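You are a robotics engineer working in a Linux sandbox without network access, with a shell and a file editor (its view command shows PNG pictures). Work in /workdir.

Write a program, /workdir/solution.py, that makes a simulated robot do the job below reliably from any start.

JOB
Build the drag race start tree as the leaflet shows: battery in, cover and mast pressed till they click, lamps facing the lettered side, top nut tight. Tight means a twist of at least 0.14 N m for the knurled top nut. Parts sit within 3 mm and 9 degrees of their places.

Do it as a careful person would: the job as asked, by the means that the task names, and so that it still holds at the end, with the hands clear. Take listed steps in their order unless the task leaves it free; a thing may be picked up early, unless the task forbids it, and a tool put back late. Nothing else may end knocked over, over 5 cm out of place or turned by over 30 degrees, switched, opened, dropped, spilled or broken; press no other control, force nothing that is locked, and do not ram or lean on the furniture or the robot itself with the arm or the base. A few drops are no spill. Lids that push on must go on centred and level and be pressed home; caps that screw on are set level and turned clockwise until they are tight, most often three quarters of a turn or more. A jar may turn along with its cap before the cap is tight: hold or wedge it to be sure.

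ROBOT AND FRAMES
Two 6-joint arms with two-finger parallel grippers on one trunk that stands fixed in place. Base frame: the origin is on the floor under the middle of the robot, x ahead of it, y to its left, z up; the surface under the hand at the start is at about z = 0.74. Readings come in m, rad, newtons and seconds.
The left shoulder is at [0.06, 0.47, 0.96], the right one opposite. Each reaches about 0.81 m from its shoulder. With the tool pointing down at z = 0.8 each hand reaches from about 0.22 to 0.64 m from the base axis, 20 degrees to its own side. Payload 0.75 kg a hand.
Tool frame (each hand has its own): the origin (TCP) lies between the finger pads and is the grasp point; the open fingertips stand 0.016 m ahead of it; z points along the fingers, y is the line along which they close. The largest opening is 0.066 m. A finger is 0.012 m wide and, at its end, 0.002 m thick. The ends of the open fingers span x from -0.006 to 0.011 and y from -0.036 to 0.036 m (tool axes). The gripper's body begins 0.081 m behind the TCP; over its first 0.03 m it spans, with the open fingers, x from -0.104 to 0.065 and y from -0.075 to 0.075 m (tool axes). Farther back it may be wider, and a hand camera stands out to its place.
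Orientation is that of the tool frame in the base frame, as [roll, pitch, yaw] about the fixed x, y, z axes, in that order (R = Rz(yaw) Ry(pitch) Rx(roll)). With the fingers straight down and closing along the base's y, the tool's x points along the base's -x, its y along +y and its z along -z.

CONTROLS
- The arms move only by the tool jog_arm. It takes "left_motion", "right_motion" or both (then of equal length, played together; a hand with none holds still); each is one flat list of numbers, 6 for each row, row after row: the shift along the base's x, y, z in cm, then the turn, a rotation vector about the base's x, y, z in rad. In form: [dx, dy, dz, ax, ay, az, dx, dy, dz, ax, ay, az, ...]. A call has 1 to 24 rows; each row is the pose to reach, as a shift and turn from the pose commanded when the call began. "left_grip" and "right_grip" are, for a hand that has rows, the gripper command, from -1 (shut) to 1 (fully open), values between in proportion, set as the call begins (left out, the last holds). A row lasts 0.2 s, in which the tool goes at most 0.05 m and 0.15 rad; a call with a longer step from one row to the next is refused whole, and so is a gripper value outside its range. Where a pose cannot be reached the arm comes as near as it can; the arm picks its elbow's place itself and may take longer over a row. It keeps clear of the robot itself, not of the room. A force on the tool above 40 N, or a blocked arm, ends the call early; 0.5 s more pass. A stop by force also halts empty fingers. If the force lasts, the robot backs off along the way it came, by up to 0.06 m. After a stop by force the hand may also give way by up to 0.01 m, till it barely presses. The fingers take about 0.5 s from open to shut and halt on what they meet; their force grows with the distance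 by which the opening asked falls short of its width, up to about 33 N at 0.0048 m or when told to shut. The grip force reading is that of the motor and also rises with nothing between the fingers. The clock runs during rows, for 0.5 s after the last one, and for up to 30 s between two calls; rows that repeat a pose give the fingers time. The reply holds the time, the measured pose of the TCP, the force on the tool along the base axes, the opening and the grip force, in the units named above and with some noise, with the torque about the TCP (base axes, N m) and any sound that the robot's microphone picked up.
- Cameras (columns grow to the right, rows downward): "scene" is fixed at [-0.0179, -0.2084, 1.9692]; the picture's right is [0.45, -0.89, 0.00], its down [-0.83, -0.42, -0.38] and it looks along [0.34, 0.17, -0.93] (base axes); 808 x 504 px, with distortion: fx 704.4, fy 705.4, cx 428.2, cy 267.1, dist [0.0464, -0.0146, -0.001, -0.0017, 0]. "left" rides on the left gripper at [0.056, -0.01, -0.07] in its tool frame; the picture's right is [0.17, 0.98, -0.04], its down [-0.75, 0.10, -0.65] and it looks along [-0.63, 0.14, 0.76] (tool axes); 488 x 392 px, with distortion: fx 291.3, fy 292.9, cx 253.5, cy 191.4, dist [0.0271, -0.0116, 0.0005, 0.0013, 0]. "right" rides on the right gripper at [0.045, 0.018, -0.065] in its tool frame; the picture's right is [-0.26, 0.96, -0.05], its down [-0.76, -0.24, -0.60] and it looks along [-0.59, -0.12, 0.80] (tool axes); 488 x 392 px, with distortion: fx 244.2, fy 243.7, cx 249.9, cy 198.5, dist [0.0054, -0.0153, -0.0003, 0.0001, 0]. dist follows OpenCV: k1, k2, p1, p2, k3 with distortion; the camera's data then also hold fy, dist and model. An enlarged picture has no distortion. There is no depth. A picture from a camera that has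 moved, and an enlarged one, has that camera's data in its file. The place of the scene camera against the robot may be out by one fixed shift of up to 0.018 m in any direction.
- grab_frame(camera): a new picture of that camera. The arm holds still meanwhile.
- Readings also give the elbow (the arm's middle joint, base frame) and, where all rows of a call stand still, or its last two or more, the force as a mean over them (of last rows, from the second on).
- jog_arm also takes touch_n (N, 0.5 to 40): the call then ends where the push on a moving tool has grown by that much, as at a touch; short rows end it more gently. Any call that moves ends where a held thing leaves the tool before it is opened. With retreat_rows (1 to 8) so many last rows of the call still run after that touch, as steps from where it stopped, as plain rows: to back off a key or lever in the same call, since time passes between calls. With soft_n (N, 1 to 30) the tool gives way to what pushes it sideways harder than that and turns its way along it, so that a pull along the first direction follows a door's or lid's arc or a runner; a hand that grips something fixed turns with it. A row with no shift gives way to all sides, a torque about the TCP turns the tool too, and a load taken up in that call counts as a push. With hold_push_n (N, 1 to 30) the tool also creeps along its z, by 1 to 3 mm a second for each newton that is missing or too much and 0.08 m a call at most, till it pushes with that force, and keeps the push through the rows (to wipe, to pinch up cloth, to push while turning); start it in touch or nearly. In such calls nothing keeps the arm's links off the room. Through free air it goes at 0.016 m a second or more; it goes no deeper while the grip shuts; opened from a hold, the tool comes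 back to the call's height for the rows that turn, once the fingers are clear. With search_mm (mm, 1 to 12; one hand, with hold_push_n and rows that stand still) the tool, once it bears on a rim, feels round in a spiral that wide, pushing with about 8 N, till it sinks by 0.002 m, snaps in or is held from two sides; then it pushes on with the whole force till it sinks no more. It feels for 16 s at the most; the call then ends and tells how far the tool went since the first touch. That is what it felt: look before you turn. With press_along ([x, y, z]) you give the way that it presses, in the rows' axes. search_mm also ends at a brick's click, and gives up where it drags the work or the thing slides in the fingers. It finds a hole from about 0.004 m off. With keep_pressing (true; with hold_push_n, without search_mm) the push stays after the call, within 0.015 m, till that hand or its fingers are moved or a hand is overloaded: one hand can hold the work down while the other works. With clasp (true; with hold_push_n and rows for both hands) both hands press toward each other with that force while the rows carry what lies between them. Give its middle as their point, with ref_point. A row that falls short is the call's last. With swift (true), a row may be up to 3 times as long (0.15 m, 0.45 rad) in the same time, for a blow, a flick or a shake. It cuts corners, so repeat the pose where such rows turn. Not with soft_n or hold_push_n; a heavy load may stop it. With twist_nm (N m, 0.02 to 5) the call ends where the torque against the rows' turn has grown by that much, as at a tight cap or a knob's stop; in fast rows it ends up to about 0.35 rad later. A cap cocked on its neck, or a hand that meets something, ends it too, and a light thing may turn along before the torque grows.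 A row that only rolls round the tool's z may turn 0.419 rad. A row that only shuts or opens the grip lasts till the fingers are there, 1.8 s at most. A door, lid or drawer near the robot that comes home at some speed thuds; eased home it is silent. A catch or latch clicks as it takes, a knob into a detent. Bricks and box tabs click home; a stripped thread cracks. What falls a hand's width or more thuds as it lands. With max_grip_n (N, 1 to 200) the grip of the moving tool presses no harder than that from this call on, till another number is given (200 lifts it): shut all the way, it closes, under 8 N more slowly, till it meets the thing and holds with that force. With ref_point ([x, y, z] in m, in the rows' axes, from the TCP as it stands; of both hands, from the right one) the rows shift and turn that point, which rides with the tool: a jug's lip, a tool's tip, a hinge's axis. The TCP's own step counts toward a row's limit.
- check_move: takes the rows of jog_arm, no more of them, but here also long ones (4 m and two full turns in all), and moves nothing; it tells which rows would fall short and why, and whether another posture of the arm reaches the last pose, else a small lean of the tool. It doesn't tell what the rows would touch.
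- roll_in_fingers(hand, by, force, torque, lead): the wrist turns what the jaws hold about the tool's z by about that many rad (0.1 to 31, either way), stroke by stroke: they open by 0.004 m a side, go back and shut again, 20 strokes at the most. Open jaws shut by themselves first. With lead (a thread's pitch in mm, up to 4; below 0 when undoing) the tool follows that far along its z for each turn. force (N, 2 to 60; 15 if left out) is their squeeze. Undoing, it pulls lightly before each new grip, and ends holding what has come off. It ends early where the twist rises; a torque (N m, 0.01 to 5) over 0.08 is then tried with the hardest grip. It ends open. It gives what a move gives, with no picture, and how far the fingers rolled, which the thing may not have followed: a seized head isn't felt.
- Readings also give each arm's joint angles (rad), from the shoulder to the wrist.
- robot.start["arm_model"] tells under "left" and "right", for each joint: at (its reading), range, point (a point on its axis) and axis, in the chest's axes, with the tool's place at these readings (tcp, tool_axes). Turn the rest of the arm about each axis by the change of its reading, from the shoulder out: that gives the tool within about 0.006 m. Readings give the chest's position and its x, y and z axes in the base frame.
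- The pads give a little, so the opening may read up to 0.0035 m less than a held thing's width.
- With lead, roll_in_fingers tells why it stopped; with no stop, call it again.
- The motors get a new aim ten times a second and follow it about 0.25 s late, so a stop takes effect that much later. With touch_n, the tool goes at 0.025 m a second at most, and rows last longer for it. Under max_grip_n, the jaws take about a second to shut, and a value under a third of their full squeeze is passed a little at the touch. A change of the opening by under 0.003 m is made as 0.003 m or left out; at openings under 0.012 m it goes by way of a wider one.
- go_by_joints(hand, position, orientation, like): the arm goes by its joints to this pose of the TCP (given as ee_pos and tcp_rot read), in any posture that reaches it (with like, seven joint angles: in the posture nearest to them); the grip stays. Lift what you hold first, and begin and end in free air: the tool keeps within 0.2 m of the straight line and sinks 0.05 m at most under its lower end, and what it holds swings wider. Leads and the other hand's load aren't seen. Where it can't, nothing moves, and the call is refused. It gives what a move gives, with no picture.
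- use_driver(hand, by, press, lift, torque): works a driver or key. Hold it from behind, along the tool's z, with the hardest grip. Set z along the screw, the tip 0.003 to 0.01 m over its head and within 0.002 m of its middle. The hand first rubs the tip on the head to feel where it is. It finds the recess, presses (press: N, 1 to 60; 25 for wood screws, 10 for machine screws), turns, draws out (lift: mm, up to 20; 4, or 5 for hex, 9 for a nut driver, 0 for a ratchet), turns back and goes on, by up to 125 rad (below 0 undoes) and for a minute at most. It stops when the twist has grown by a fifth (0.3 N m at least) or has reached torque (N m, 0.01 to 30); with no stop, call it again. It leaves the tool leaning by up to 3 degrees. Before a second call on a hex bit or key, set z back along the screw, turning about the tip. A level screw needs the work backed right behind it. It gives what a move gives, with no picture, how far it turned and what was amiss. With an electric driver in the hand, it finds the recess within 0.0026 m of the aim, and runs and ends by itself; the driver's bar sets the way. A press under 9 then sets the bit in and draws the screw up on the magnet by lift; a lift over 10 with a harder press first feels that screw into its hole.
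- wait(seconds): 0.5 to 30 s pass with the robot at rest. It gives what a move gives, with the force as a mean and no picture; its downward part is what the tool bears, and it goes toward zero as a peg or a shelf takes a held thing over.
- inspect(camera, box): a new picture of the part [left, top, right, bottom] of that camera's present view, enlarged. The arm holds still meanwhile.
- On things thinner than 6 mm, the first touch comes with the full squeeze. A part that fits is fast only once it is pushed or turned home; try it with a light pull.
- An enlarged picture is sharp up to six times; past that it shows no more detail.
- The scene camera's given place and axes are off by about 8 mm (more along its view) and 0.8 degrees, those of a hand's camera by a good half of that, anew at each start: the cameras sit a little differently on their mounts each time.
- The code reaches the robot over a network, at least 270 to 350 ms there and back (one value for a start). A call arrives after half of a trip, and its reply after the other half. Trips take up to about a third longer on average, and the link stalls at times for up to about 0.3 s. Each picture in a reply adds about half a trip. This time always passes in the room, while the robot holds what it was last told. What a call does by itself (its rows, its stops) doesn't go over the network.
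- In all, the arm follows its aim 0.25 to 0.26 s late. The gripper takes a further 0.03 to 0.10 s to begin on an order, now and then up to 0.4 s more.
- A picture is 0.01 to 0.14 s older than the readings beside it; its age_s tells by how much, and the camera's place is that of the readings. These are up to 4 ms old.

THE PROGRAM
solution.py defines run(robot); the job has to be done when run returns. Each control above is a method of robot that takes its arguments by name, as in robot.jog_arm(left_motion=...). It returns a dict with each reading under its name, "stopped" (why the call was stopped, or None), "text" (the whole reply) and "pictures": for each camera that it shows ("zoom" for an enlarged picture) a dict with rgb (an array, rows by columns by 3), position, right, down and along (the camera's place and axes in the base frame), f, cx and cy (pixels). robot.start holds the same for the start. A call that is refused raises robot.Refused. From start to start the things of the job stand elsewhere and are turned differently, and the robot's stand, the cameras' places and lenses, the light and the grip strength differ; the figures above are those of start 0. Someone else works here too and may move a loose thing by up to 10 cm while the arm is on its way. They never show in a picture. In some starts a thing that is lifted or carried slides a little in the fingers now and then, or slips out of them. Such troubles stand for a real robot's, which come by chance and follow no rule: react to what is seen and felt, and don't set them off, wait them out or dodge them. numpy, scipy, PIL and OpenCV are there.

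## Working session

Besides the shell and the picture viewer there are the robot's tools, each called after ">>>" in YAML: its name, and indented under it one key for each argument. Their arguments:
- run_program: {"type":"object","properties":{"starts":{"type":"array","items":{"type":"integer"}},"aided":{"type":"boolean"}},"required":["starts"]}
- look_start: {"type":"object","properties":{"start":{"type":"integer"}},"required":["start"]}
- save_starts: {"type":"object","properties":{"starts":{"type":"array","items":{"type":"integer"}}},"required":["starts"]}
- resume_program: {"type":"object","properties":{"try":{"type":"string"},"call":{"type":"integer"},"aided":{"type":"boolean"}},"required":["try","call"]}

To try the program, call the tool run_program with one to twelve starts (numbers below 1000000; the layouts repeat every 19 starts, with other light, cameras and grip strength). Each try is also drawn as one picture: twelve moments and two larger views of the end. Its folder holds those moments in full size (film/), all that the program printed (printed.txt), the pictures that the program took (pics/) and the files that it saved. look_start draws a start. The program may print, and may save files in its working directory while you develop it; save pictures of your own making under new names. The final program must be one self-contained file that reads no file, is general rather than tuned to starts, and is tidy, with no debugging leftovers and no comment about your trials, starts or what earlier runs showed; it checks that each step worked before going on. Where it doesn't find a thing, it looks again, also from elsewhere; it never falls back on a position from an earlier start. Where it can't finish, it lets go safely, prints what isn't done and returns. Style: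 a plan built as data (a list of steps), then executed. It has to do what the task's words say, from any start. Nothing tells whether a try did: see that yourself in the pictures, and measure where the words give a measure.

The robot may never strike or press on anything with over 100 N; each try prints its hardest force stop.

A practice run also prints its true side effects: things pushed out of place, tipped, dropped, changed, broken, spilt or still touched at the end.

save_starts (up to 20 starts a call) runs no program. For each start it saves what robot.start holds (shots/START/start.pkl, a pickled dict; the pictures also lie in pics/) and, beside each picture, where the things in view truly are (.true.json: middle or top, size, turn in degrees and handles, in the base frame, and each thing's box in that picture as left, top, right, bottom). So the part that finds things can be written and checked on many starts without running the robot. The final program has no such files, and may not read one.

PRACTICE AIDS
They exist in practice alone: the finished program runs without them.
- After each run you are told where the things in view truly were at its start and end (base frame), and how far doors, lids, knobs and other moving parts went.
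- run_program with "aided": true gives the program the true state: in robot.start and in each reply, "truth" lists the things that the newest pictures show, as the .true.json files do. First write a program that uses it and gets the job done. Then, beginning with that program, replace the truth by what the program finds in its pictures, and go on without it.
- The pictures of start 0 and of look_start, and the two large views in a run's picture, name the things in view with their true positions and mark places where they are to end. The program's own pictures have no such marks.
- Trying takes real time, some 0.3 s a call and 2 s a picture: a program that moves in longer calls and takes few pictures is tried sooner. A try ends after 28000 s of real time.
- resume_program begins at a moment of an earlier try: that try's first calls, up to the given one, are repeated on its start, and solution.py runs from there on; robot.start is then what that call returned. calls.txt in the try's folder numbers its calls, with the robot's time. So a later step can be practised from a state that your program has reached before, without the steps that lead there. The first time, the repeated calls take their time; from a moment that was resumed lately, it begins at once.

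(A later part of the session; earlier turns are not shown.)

```bash
cd /workdir && ls -la . src dev && wc -l src/* dev/*
```

```text
.:
total 104
drwxr-xr-x  9 agent agent  4096 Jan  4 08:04 .
drwxr-xr-x 22 root  root   4096 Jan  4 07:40 ..
drwxr-xr-x  2 agent agent  4096 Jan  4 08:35 dev
drwxr-xr-x  2 agent agent  4096 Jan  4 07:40 pics
drwxr-xr-x 22 agent agent  4096 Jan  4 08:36 runs
drwxr-xr-x 22 agent agent  4096 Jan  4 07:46 shots
-rw-r--r--  1 agent agent 61846 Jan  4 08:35 solution.py
drwxr-xr-x  2 agent agent  4096 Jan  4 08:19 src
drwxr-xr-x  3 agent agent  4096 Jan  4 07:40 start0
drwxr-xr-x  2 agent agent  4096 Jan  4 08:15 tmp

dev:
total 160
drwxr-xr-x 2 agent agent 4096 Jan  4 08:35 .
drwxr-xr-x 9 agent agent 4096 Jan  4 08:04 ..
-rwxr-xr-x 1 agent agent  212 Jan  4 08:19 build.sh
-rw-r--r-- 1 agent agent  518 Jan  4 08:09 common.py
-rw-r--r-- 1 agent agent 2113 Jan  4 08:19 hooks.py
-rw-r--r-- 1 agent agent  818 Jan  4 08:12 lay.py
-rw-r--r-- 1 agent agent  685 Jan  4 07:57 ld.py
-rw-r--r-- 1 agent agent  788 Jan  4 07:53 mont.py
-rw-r--r-- 1 agent agent 1149 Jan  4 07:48 overview.py
-rw-r--r-- 1 agent agent  925 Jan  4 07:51 overview2.py
-rw-r--r-- 1 agent agent 2410 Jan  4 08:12 pshapes.py
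-rw-r--r-- 1 agent agent  904 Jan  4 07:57 t1.py
-rw-r--r-- 1 agent agent 1103 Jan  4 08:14 t10.py
-rw-r--r-- 1 agent agent 1770 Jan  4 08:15 t11.py
-rw-r--r-- 1 agent agent 1459 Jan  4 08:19 t12.py
-rw-r--r-- 1 agent agent  924 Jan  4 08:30 t13.py
-rw-r--r-- 1 agent agent  616 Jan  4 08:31 t14.py
-rw-r--r-- 1 agent agent 1431 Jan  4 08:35 t15.py
-rw-r--r-- 1 agent agent 1924 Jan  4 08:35 t16.py
-rw-r--r-- 1 agent agent 1512 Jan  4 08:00 t2.py
-rw-r--r-- 1 agent agent  956 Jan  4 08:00 t3.py
-rw-r--r-- 1 agent agent  509 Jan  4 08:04 t4.py
-rw-r--r-- 1 agent agent  721 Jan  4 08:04 t5.py
-rw-r--r-- 1 agent agent 1088 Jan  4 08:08 t6.py
-rw-r--r-- 1 agent agent 1257 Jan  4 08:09 t7.py
-rw-r--r-- 1 agent agent 3859 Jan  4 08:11 t8.py
-rw-r--r-- 1 agent agent 3555 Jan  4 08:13 t9.py
-rw-r--r-- 1 agent agent 2429 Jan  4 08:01 t_chain.py
-rw-r--r-- 1 agent agent 1206 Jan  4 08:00 t_kin.py
-rw-r--r-- 1 agent agent 5151 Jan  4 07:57 t_view.py
-rw-r--r-- 1 agent agent 1728 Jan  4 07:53 x1.py
-rw-r--r-- 1 agent agent 1474 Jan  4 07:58 x2.py
-rw-r--r-- 1 agent agent 2940 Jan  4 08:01 x3.py
-rw-r--r-- 1 agent agent 1778 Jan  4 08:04 x4.py
-rw-r--r-- 1 agent agent 5207 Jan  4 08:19 x5.py
-rw-r--r-- 1 agent agent 1058 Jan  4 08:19 x6.py
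-rw-r--r-- 1 agent agent 1189 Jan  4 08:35 x7.py
-rw-r--r-- 1 agent agent 2587 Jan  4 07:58 xlib.py

src:
total 80
drwxr-xr-x 2 agent agent  4096 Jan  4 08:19 .
drwxr-xr-x 9 agent agent  4096 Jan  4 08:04 ..
-rw-r--r-- 1 agent agent  2042 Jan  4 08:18 a_geom.py
-rw-r--r-- 1 agent agent  9862 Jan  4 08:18 b_view.py
-rw-r--r-- 1 agent agent 13869 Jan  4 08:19 c_edges.py
-rw-r--r-- 1 agent agent  7621 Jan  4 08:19 d_shapes.py
-rw-r--r-- 1 agent agent 12815 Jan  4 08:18 e_arm.py
-rw-r--r-- 1 agent agent 12335 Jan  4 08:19 f_bench.py
    84 src/a_geom.py
   188 src/b_view.py
   263 src/c_edges.py
   152 src/d_shapes.py
   273 src/e_arm.py
   256 src/f_bench.py
     3 dev/build.sh
    12 dev/common.py
    41 dev/hooks.py
    19 dev/lay.py
    14 dev/ld.py
    16 dev/mont.py
    22 dev/overview.py
    14 dev/overview2.py
    48 dev/pshapes.py
    17 dev/t1.py
    19 dev/t10.py
    30 dev/t11.py
    25 dev/t12.py
    15 dev/t13.py
     9 dev/t14.py
    24 dev/t15.py
    28 dev/t16.py
    27 dev/t2.py
    19 dev/t3.py
     9 dev/t4.py
    12 dev/t5.py
    21 dev/t6.py
    19 dev/t7.py
    66 dev/t8.py
    66 dev/t9.py
    47 dev/t_chain.py
    22 dev/t_kin.py
   101 dev/t_view.py
    28 dev/x1.py
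    26 dev/x2.py
    50 dev/x3.py
    37 dev/x4.py
    70 dev/x5.py
    10 dev/x6.py
    18 dev/x7.py
    49 dev/xlib.py
  2269 total
```

```bash
cd /workdir && cat src/a_geom.py src/b_view.py src/c_edges.py
```

```text
from dataclasses import dataclass, field
from itertools import product

import cv2
import numpy as np
from numpy.lib.stride_tricks import sliding_window_view
from scipy.optimize import linear_sum_assignment
from scipy.spatial import ConvexHull, KDTree
from scipy.spatial.transform import Rotation

MM = 0.001
UP = np.array([0.0, 0.0, 1.0])
DOWN = np.diag([-1.0, 1.0, -1.0])


# ---------------------------------------------------------------- geometry

def turn(vector):
    return Rotation.from_rotvec(np.array(vector, float)).as_matrix()


def turn_of(matrix):
    return Rotation.from_matrix(matrix).as_rotvec()


def about_z(angle):
    return turn([0.0, 0.0, angle])


def frame(axes=None, origin=(0.0, 0.0, 0.0)):
    """A rigid pose as a 4 x 4 matrix."""
    pose = np.eye(4)
    if axes is not None:
        pose[:3, :3] = axes
    pose[:3, 3] = origin
    return pose


def shift(x=0.0, y=0.0, z=0.0):
    return frame(None, (x, y, z))


def upright(origin, yaw):
    return frame(about_z(yaw), origin)


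def inverse(pose):
    return frame(pose[:3, :3].T, -pose[:3, :3].T @ pose[:3, 3])


def apply(pose, points):
    return np.asarray(points, float) @ pose[:3, :3].T + pose[:3, 3]


def yaw_of(pose):
    return float(np.arctan2(pose[1, 0] - pose[0, 1], pose[0, 0] + pose[1, 1]))


def tilt_of(pose):
    return float(np.arccos(np.clip(pose[2, 2], -1.0, 1.0)))


def gap(pose, goal):
    """Shift and turn, along the outer axes, that lead from one pose to another; also for rows of poses."""
    turns = turn_of(goal[..., :3, :3] @ np.swapaxes(pose[..., :3, :3], -1, -2))
    return np.concatenate([goal[..., :3, 3] - pose[..., :3, 3], turns], -1)


def nudged(pose, step):
    return frame(turn(step[3:6]) @ pose[:3, :3], pose[:3, 3] + step[:3])


def wrap(angle, period=2 * np.pi):
    return (angle + period / 2) % period - period / 2


def norm(vectors):
    return np.linalg.norm(vectors, axis=-1)


def unit(vectors):
    vectors = np.asarray(vectors, float)
    return vectors / np.maximum(norm(vectors), 1e-12)[..., None]


# ---------------------------------------------------------------- pictures and the mat's grid

GRID = 10 * MM


class View:
    """An undistorted picture with its camera's pose, as given and as best known."""

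    def __init__(self, picture):
        self.rgb = np.ascontiguousarray(picture["rgb"]).astype(np.uint8)
        self.size = np.array(self.rgb.shape[1::-1])
        self.f = float(picture["f"])
        self.centre = np.array([picture["cx"], picture["cy"]], float) - 0.5
        self.lens = np.array([[self.f, 0, self.centre[0]], [0, self.f, self.centre[1]], [0, 0, 1]])
        axes = np.column_stack([picture[key] for key in ("right", "down", "along")])
        self.given = frame(Rotation.from_matrix(axes).as_matrix(), picture["position"])
        self.pose = self.given.copy()
        self.cache = {}

    @property
    def eye(self):
        return self.pose[:3, 3]

    def depth(self, points):
        return (np.asarray(points) - self.eye) @ self.pose[:3, 2]

    def project(self, points):
        local = (np.asarray(points) - self.eye) @ self.pose[:3, :3]
        return local[..., :2] / np.maximum(local[..., 2:], MM) * self.f + self.centre

    def shows(self, points, border=3):
        pixels = self.project(points)
        return ((pixels > border) & (pixels < self.size - 1 - border)).all(-1) & (self.depth(points) > 0.02)

    def rays(self, pixels):
        pixels = np.asarray(pixels, float)
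        return np.concatenate([(pixels - self.centre) / self.f, np.ones(pixels.shape[:-1] + (1,))], -1)

    def on_level(self, pixels, height):
        rays = self.rays(pixels) @ self.pose[:3, :3].T
        return self.eye + rays * (height - self.eye[2]) / np.minimum(rays[..., 2:], -0.05)

    def pixels_per_mm(self, point):
        return self.f * MM / max(float(self.depth(point)), 0.02)

    def colours(self, points):
        return sample(self.rgb, self.project(points)).astype(float)


def sample(image, pixels, mode=cv2.INTER_LINEAR):
    flat = np.asarray(pixels, np.float32).reshape(-1, pixels.shape[-2], 2)
    values = cv2.remap(image, flat, None, mode, borderMode=cv2.BORDER_REPLICATE)
    return values.reshape(pixels.shape[:-1] + image.shape[2:])


def grid_lines(view):
    """Rays to points on thin bright lines, the lines' normals, and their width as an angle."""
    above = view.eye[2]
    sigma = float(np.clip(0.35 * MM * view.f / above, 0.9, 2.5))
    grey = cv2.GaussianBlur(np.log(view.rgb.astype(np.float32).mean(2) + 12), (0, 0), sigma)
    gx, gy, xx, yy, xy = (cv2.Sobel(grey, -1, a, b, scale=(a + b) / 8)
                          for a, b in ((1, 0), (0, 1), (2, 0), (0, 2), (1, 1)))
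    bend = np.maximum(np.hypot((xx - yy) / 2, xy) - (xx + yy) / 2, 1e-6)
    across = 0.5 * np.arctan2(cv2.GaussianBlur(-2 * xy * bend, (0, 0), 1.3 * sigma),
                              cv2.GaussianBlur((yy - xx) * bend, (0, 0), 1.3 * sigma))
    nx, ny = np.cos(across), np.sin(across)
    off = (gx * nx + gy * ny) / bend
    span = cv2.morphologyEx(grey, cv2.MORPH_GRADIENT, np.ones((2 * int(2.5 * sigma) + 1,) * 2, np.uint8))
    on = (np.abs(off) < 0.55) & (bend * sigma ** 2 > 0.005) & (span < 0.35) & (grey > np.log(55))
    on[:4] = on[-4:] = False
    on[:, :4] = on[:, -4:] = False
    normals = np.c_[nx[on], ny[on]]
    rays = view.rays(np.argwhere(on)[:, ::-1] + normals * off[on][:, None])
    sink = rays @ view.pose[2, :3]
    keep = np.flatnonzero((sink < -0.2) & (view.f * GRID * sink ** 2 / above / norm(rays) > 3.5 * sigma))
    keep = np.sort(keep[np.argsort(bend[on][keep])[len(keep) // 3:]])
    return rays[keep], normals[keep], np.full(len(keep), sigma / view.f)


def line_misfit(axes, rays, normals):
    """Sine of the angle between each line and either direction of the grid."""
    return np.array([(unit(axes[k, :2] - rays[:, :2] * axes[k, 2]) * normals).sum(1) for k in (0, 1)])


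def on_floor(pose, rays):
    rays = rays @ pose[:3, :3].T
    return pose[:2, 3] - rays[:, :2] / rays[:, 2:] * pose[2, 3]


def grid_pose(lines, guess, tilt_known=False):
    """A camera's pose over the grid, in the cell nearest to the guess, and how firm it is; or None."""
    rays, normals, widths = (part[::max(1, len(part) // 6000)] for part in lines)
    if len(rays) < 200:
        return None
    axes = guess[:3, :3]
    for slack in (0.25, 0.2, 0.15, 0.1, 0.1, 0.07, 0.07, 0.05, 0.05, 0.05):
        both = line_misfit(axes, rays, normals)
        pick = np.abs(both).argmin(0), np.arange(len(rays))
        miss = both[pick]
        slope = np.stack([line_misfit(turn(e) @ axes, rays, normals)[pick] - miss for e in 1e-4 * np.eye(3)], 1) / 1e-4
        weight = 1 / (1 + (miss / slack) ** 2) ** 2
        damping = np.diag([1e5, 1e5, 0.3] if tilt_known else [0.3] * 3)
        axes = turn(-1.3 * np.linalg.solve(slope.T * weight @ slope + damping, slope.T @ (weight * miss))) @ axes
    keep = np.abs(miss) < 0.2
    if keep.sum() < 150:
        return None
    rays, normals, widths, family = rays[keep], normals[keep], widths[keep], 1 - pick[0][keep]
    pick = np.arange(len(rays)), family

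    # Height and phase come from the densest patch; the fit then grows outward from it.
    height = guess[2, 3]
    flat = on_floor(frame(axes, UP), rays)
    radius = max(0.035 / height, 0.07)
    seeds = flat[::max(1, len(flat) // 150)]
    heights = height + np.linspace(-1, 1, 121) * min(0.03 + 0.03 * height, 0.3 * height)
    best, most = None, 0
    for _ in range(4):
        if not len(seeds) or most > 0.6 * len(rays):
            break
        close = norm(seeds[:, None] - flat[None, ::3]) < radius
        middle = seeds[np.minimum(close @ family[::3], close @ (1 - family[::3])).argmax()]
        seeds = seeds[norm(seeds - middle) > 1.5 * radius]
        away = norm(flat - middle) / radius
        waves = np.array([np.exp(2j * np.pi / GRID * np.outer(heights, (flat - middle)[(away < 1) & (family == k), k]))
                          .sum(1) for k in (0, 1)])
        top = np.abs(waves).sum(0).argmax()
        pose = frame(axes, np.r_[-np.angle(waves[:, top]) / (2 * np.pi) * GRID - middle * heights[top], heights[top]])
        for reach, slack in ((1, 1.5), (1.3, 1.5), (1.7, 1.5), (2.2, 1), (3, 1), (4.5, 1), (7, 0.7), (30, 0.5), (30, 0.5)):
            at = on_floor(pose, rays)[pick]
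            line = np.abs(on_floor(pose, rays + np.c_[normals, 0 * widths] * widths[:, None])[pick] - at) + 1e-9
            miss = wrap(at, GRID) / line
            slope = np.stack([on_floor(nudged(pose, e), rays)[pick] - at for e in 1e-5 * np.eye(6)], 1)
            slope /= 1e-5 * line[:, None]
            weight = (away < reach) / (1 + (miss / slack) ** 2) ** 2
            firmness = slope.T * weight @ slope + np.diag([1e4] * 3 + [3e3] * 3)
            pose = nudged(pose, -np.linalg.solve(firmness, slope.T @ (weight * miss)))
        agree = [np.cos(2 * np.pi * at[family == k] / GRID).sum() for k in (0, 1)]
        if min(agree) > 60 and sum(agree) > max(most, 0.15 * len(rays)):
            pose[:2, 3] = guess[:2, 3] + wrap(pose[:2, 3] - guess[:2, 3], GRID)
            best, most = (pose, firmness), sum(agree)
    return best



def grid_heading(lines, pose):
    """The direction, within a quarter turn, in which the grid's lines run as seen from this pose."""
    rays, normals, _ = lines
    run = on_floor(pose, rays + np.c_[normals[:, ::-1] * (1e-4, -1e-4), 0 * rays[:, 0]]) - on_floor(pose, rays)
    angles = 4 * np.arctan2(run[:, 1], run[:, 0])
    tried = np.linspace(-np.pi, np.pi, 180)
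    return tried[np.argmax([np.exp(12 * np.cos(angles - angle)).sum() for angle in tried])] / 4


def overhead(views, low, high, density=2.0):
    """Views from one place merged into one that looks straight down on a rectangle of the table."""
    eye, scale = views[0].eye, density / MM
    size = np.round((np.array(high) - low) * scale).astype(int)
    merged = View({"rgb": np.zeros((*size, 3)), "f": eye[2] * scale, "position": eye,
                   "cx": (high[1] - eye[1]) * scale + 0.5, "cy": (high[0] - eye[0]) * scale + 0.5,
                   "right": (0, -1, 0), "down": (-1, 0, 0), "along": (0, 0, -1)})
    for view in views:
        warp = merged.lens @ merged.pose[:3, :3].T @ view.pose[:3, :3] @ np.linalg.inv(view.lens)
        inner = np.pad(np.ones(view.size[::-1] - 4, np.uint8), 2)
        inside = cv2.warpPerspective(inner, warp, size[::-1], flags=cv2.INTER_NEAREST) > 0
        ahead = np.linalg.inv(warp)[2]
        inside &= ahead[0] * np.arange(size[1]) + ahead[1] * np.arange(size[0])[:, None] + ahead[2] > 0
        old, new = merged.rgb[inside], cv2.warpPerspective(view.rgb, warp, size[::-1])[inside]
        shared = np.flatnonzero(old[:, 1] > 0)[::50]
        exposure = np.median(old[shared] / (new[shared] + 0.5), 0) if len(shared) else 1.0
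        merged.rgb[inside] = np.minimum(new * np.float32(exposure), 255)
    return merged


def bare_mat(view, low, high):
    """The grid's crossings that an overhead view shows uncovered."""
    xs, ys = (np.arange(np.ceil(a / GRID) + 1, np.floor(b / GRID)) * GRID for a, b in zip(low, high))
    nodes = np.stack([*np.meshgrid(xs, ys, indexing="ij"), np.zeros((len(xs), len(ys)))], -1)
    grey = np.log(view.rgb.astype(np.float32).mean(2) + 12)
    lines = []
    for along, across in ((np.eye(3)[0], np.eye(3)[1]), (np.eye(3)[1], np.eye(3)[0])):
        for side in (-1, 1):
            left, middle, right = (np.mean([sample(grey, view.project(nodes + (side * t * along + k * across) * MM))
                                            for t in np.arange(1.5, 6, 0.5)], 0) for k in (-1.5, 0, 1.5))
            lines.append(middle - np.maximum(left, right))
    weakest = np.min(lines, 0)
    bare = (weakest > 0.3 * np.sort(weakest, None)[-min(200, weakest.size // 8)]).astype(np.uint8)
    return nodes[cv2.morphologyEx(bare, cv2.MORPH_OPEN, np.ones((3, 3), np.uint8), borderValue=0) > 0]

# ---------------------------------------------------------------- edge models and their fit to pictures

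class Shape:
    """The edges by which a thing is recognised and the convex solids that hide them; built in mm."""

    def __init__(self, spacing=1.5):
        self.spacing = spacing
        self.rows = np.zeros((0, 11))
        self.solids = []

    def line(self, start, end, dark=(0, 0, 0), weight=1.0, radius=0.0):
        """A straight edge; dark points to its darker side. With a radius: the outline of a cylinder."""
        start, end = np.array(start, float), np.array(end, float)
        count = max(1, int(norm(end - start) / self.spacing))
        points = start + np.outer((np.arange(count) + 0.75) / (count + 0.5), end - start)
        rest = np.r_[unit(end - start), dark, weight, radius * MM]
        self.rows = np.vstack([self.rows, np.c_[points * MM, np.tile(rest, (count, 1))]])

    def loop(self, corners, inside=0, weight=1.0):
        """A closed outline whose inside is darker (-1), brighter (1) or either (0)."""
        for start, end in zip(corners, np.roll(corners, -1, 0)):
            self.line(start, end, inside * unit((start + end) / 2 - corners.mean(0)), weight)

    def solid(self, *outlines):
        planes = ConvexHull(np.vstack(outlines) * MM).equations
        self.solids.append(np.unique(planes.round(7), axis=0))

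    def prism(self, lower, upper, weights=(1.0, 1.0, 1.0)):
        """A solid between two outlines, with weights for its lower, rising and upper edges."""
        self.solid(lower, upper)
        self.loop(lower, weight=weights[0])
        self.loop(upper, weight=weights[2])
        for start, end in zip(lower, upper):
            self.line(start, end, weight=weights[1])
        self.rows = self.rows[self.rows[:, 9] > 0]

    def placed(self, pose=np.eye(4), scale=1.0):
        other = Shape()
        axes = pose[:3, :3].T
        other.rows = np.c_[apply(pose, self.rows[:, :3] * scale), self.rows[:, 3:6] @ axes,
                           self.rows[:, 6:9] @ axes, self.rows[:, 9], self.rows[:, 10] * scale]
        for planes in self.solids:
            normals = planes[:, :3] @ axes
            other.solids.append(np.c_[normals, planes[:, 3] * scale - normals @ pose[:3, 3]])
        return other

    def __add__(self, other):
        both = Shape()
        both.rows, both.solids = np.vstack([self.rows, other.rows]), self.solids + other.solids
        return both

    def seen(self, eye, pose, blockers=()):
        """The rows, in the thing's own frame, of the edge points that can be seen from the eye."""
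        rows, local = self.rows.copy(), apply(inverse(pose), eye)
        rows[:, :3] += rows[:, 10:] * unit(np.cross(rows[:, 3:6], rows[:, :3] - local))
        rows = rows[~hidden(local, rows[:, :3], self.solids, -0.1 * MM)]
        return rows[~hidden(eye, apply(pose, rows[:, :3]), blockers, 0.4 * MM)]


def rectangle(half_x, half_y, z, x=0.0, y=0.0):
    return np.array([[x + a * half_x, y + b * half_y, z] for a, b in ((-1, -1), (1, -1), (1, 1), (-1, 1))], float)


def circle(radius, z, sides=24):
    angles = np.arange(sides) * 2 * np.pi / sides
    return np.c_[radius * np.cos(angles), radius * np.sin(angles), np.full(sides, float(z))]


def hidden(eye, points, solids, margin):
    """Which points lie behind or in one of the solids, grown by the margin."""
    behind = np.zeros(len(points), bool)
    for planes in solids:
        rate = (points - eye) @ planes[:, :3].T
        cut = (margin - planes[:, :3] @ eye - planes[:, 3]) / np.where(np.abs(rate) < 1e-12, 1e-12, rate)
        enter = np.where(rate <= -1e-12, cut, 0.0).max(1, initial=0.0)
        behind |= enter < np.where(rate > -1e-12, cut, 1.0).min(1, initial=1.0)
    return behind


def outline(view, rows, pose):
    """Pixels of edge points, their normals toward the brighter side, and whether that side is known."""
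    pixels = view.project(apply(pose, rows[:, :3]))
    along = view.project(apply(pose, rows[:, :3] + 0.1 * MM * rows[:, 3:6])) - pixels
    normals = unit(along)[:, ::-1] * (1, -1)
    dark = ((view.project(apply(pose, rows[:, :3] + 0.1 * MM * rows[:, 6:9])) - pixels) * normals).sum(1)
    return pixels, np.where(dark[:, None] > 0, -normals, normals), rows[:, 6:9].any(1)


def without_grid(view, density):
    """The picture with thin bright lines taken out, on a scale that lifts the dark tones."""
    size = int(np.clip(2 * round(0.45 * density + 0.3) + 1, 3, 9))
    if ("plain", size) not in view.cache:
        opened = cv2.morphologyEx(cv2.GaussianBlur(view.rgb, (0, 0), 0.7), cv2.MORPH_OPEN,
                                  cv2.getStructuringElement(cv2.MORPH_ELLIPSE if size > 3 else cv2.MORPH_RECT, (size, size)))
        view.cache["plain", size] = np.log(opened.astype(np.float32) + 120)
    return view.cache["plain", size]


def edge_maps(view, density, slack):
    """For 16 signed and 8 unsigned directions, how near (within about slack mm) a matching edge is."""
    factor = min(1.0, round(1.3 / (slack * density), 2))
    if ("edges", factor) not in view.cache:
        image = cv2.resize(without_grid(view, density), None, fx=factor, fy=factor, interpolation=cv2.INTER_AREA)
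        gx, gy = cv2.Scharr(image, -1, 1, 0, scale=1 / 16), cv2.Scharr(image, -1, 0, 1, scale=1 / 16)
        size = np.sqrt((gx * gx + gy * gy).mean(2))
        angle = 0.5 * np.arctan2(2 * (gx * gy).sum(2), (gx * gx - gy * gy).sum(2))
        normal = np.dstack([np.cos(angle), np.sin(angle)])
        light = image.max(2)
        angle += np.pi * (cv2.Scharr(light, -1, 1, 0) * normal[..., 0] + cv2.Scharr(light, -1, 0, 1) * normal[..., 1] < 0)
        here = np.indices(size.shape, np.float32)[::-1].transpose(1, 2, 0)
        crest = size >= 0.95 * np.maximum(sample(size, here + normal), sample(size, here - normal))
        strength = crest * np.clip(np.log(np.maximum(size, 1e-6) / 0.012) / np.log(7), 0, 1)
        maps = np.zeros((24,) + size.shape, np.uint8)
        for k in range(16):
            match = (240 * strength * np.clip(2 - np.abs(wrap(angle - k * np.pi / 8)) / 0.24, 0, 1)).astype(np.uint8)
            near = cv2.dilate(match, np.ones((3, 3), np.uint8))
            maps[k] = match // 6 + near // 2 + cv2.dilate(near, np.ones((3, 3), np.uint8)) // 3
        maps[16:] = np.maximum(maps[:8], maps[8:16])
        maps[:, [0, -1]] = maps[:, :, [0, -1]] = 0
        view.cache["edges", factor] = maps
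    return view.cache["edges", factor], factor


def map_index(normals, signed):
    step = np.round(np.arctan2(normals[:, 1], normals[:, 0]) / (np.pi / 8)).astype(int)
    return np.where(signed, step % 16, 16 + step % 8)


def thinned(rows, count):
    """So many rows, drawn evenly by their weight."""
    total = np.cumsum(rows[:, 9])
    return rows[np.searchsorted(total, (np.arange(count) + 0.5) / count * total[-1])]


def matches(view, shape, pose, offsets, slack, blockers=(), count=120):
    """How well the picture bears out the thing at the pose moved by each offset, from 0 to 1."""
    rows = shape.seen(view.eye, pose, blockers)
    rows = rows[view.shows(apply(pose, rows[:, :3]))]
    if len(rows) < 8:
        return np.zeros(len(offsets))
    rows = thinned(rows, count)
    points = apply(pose, rows[:, :3])
    density = 1.25 ** round(np.log(view.pixels_per_mm(points.mean(0))) / np.log(1.25))
    maps, factor = edge_maps(view, density, slack)
    pixels = ((view.project(points + offsets[:, None]) + 0.5) * factor).astype(int)
    pixels = np.clip(pixels, 0, np.array(maps.shape[:0:-1]) - 1)
    return maps[map_index(*outline(view, rows, pose)[1:]), pixels[..., 1], pixels[..., 0]].mean(1) / 240


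def lattice(reach, step, first=(1, 0, 0), second=(0, 1, 0)):
    ticks = np.arange(-round(reach / step), round(reach / step) + 1) * step
    return (ticks[:, None, None] * np.array(first) + ticks[None, :, None] * np.array(second)).reshape(-1, 3)


def seek(view, shape, pose, reach, swing, plane=np.eye(3), blockers=()):
    """The best match among shifts along the plane's first two axes and turns about its third."""
    middle = apply(pose, shape.rows[:, :3].mean(0))
    size = norm(np.cross(apply(pose, shape.rows[:, :3]) - middle, plane[:, 2])).max()
    for slack in (1.6, 0.7):
        offsets = lattice(reach, slack * MM, plane[:, 0], plane[:, 1])
        step = 1.5 * slack * MM / size
        found = []
        for angle in np.arange(-round(swing / step), round(swing / step) + 1) * step:
            turned = shift(*middle) @ frame(turn(plane[:, 2] * angle)) @ shift(*-middle) @ pose
            scores = matches(view, shape, turned, offsets, slack, blockers) - 0.5 * norm(offsets) - 0.02 * abs(angle)
            found.append((scores.max(), offsets[scores.argmax()], turned))
        _, offset, turned = max(found, key=lambda entry: entry[0])
        pose, middle = shift(*offset) @ turned, middle + offset
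        reach, swing = min(reach, 2.1 * MM), min(swing, step)
    return pose


def sweep(view, shape, rest, low, high, period):
    """Poses in a rectangle of an overhead view at which a thing resting so may lie, the likeliest first."""
    maps, factor = edge_maps(view, 2.0, 1.6)
    middle = apply(rest, shape.rows[:, :3]).mean(0)
    size = norm((apply(rest, shape.rows[:, :3]) - middle)[:, :2]).max()
    step = MM / (view.pixels_per_mm(middle) * factor)
    half = int(np.clip(0.07 * view.eye[2], 0.025, 0.05) / step)
    windows = sliding_window_view(np.pad(maps, ((0, 0), (2 * half,) * 2, (2 * half,) * 2)), (2 * half + 1,) * 2, (1, 2))
    found = []
    for x, y in product(*(np.arange(a + half * step, b + half * step, 2 * half * step) for a, b in zip(low, high))):
        for yaw in np.arange(0, period, 3.5 * MM / size):
            pose = upright((x, y, 0), yaw) @ rest
            rows = shape.seen(view.eye, pose)
            pixels, normals, signed = outline(view, thinned(rows, 80), pose)
            pixels = np.clip(((pixels + 0.5) * factor).astype(int) + half, 0, np.array(windows.shape[2:0:-1]) - 1)
            scores = windows[map_index(normals, signed), pixels[:, 1], pixels[:, 0]].sum(0, np.int32)
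            for _ in range(2):
                i, j = np.unravel_index(scores.argmax(), scores.shape)
                found.append((scores[i, j], shift((half - i) * step, (half - j) * step) @ pose))
                scores[max(i - 12, 0):i + 12, max(j - 12, 0):j + 12] = 0
    return [pose for _, pose in sorted(found, key=lambda entry: -entry[0])]


def edge_offsets(view, image, pixels, normals, signed, reach):
    """How far along its normal each point's edge lies in the picture, and how distinct it is."""
    ticks = np.arange(-np.ceil(reach) - 2, np.ceil(reach) + 2.1, 0.5)
    sideways = normals[:, ::-1] * (1, -1)
    lines = pixels[:, None] + ticks[:, None] * normals[:, None]
    profile = sum(sample(image, lines + k * sideways[:, None], cv2.INTER_CUBIC) for k in (-2, -1, 0, 1, 2)) / 5
    rise = profile[:, 4:] - profile[:, :-4]
    size = np.sqrt((rise * rise).mean(2))
    size[signed[:, None] & (profile[:, 4:].max(2) < profile[:, :-4].max(2))] = 0
    inner, ticks = size[:, 1:-1], ticks[3:-3]
    peak = (inner >= size[:, :-2]) & (inner > size[:, 2:])
    merit = peak * np.sqrt(np.clip(inner - 0.006, 0, 0.12)) / (1 + (1.6 * ticks / reach) ** 2)
    each, best = np.arange(len(size)), merit.argmax(1)
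    before, top, after = (size[each, best + k] for k in range(3))
    fine = 0.25 * (after - before) / np.maximum(2 * top - before - after, 1e-9)
    return ticks[best] + np.clip(fine, -0.3, 0.3), (merit[each, best] > 0) * np.clip((top - 0.008) / 0.03, 0, 1)


@dataclass
class Fit:
    pose: np.ndarray
    scale: float
    share: float
    count: float


def fit(sights, shape, pose, loose, axes=np.eye(3), prior=None, reaches=(1.5, 1.0, 0.6, 0.4, 0.3)):
    """Refine a pose on (view, blockers) pairs, with one shape for all or a list of one for each.

    Loose is the prior's spread along the axes, about them, and in scale.
    """
    prior = pose if prior is None else prior
    shapes = shape if isinstance(shape, list) else [shape] * len(sights)
    middle = shapes[0].rows[:, :3].mean(0)
    basis = np.kron(np.eye(2), axes)
    scale, share, count = 1.0, 0.0, 0.0
    for reach in reaches:
        firmness = np.diag(1 / np.square(loose))
        pull = firmness @ np.r_[gap(pose @ shift(*middle), prior @ shift(*middle)) @ basis, 1 - scale]
        hits = count = 0.0
        for (view, blockers), shape in zip(sights, shapes):
            rows = shape.placed(scale=scale).seen(view.eye, pose, blockers)
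            rows = rows[view.shows(apply(pose, rows[:, :3]), 5)]
            if len(rows) < 4:
                continue
            points = apply(pose, rows[:, :3])
            density = view.pixels_per_mm(points.mean(0))
            pixels, normals, signed = outline(view, rows, pose)
            span = max(reach * density, 1.5)
            miss, distinct = edge_offsets(view, without_grid(view, density), pixels, normals, signed, span)
            arms = points - apply(pose, middle)
            moves = [a + 0 * arms for a in axes.T] + [np.cross(a, arms) for a in axes.T] + [points - pose[:3, 3]]
            slope = np.stack([((view.project(points + 1e-5 * m) - pixels) * normals).sum(1) for m in moves], 1) / 1e-5
            weight = rows[:, 9] * distinct / (1 + (miss / (0.5 * span)) ** 2) ** 2
            firmness += slope.T * weight @ slope
            pull += slope.T @ (weight * miss)
            hits += (rows[:, 9] * distinct * (np.abs(miss) < max(0.3 * density, 1.0))).sum()
            count += rows[:, 9].sum()
        step = np.linalg.solve(firmness, pull)
        pose = nudged(pose @ shift(*middle), basis @ step[:6]) @ shift(*-middle)
        scale, share = scale * (1 + step[6]), hits / max(count, 1.0)
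    return Fit(pose, scale, share, count)


FIXED = 1e-6
ON_TABLE = (0.01, 0.01, FIXED, FIXED, FIXED, 0.2, FIXED)
```

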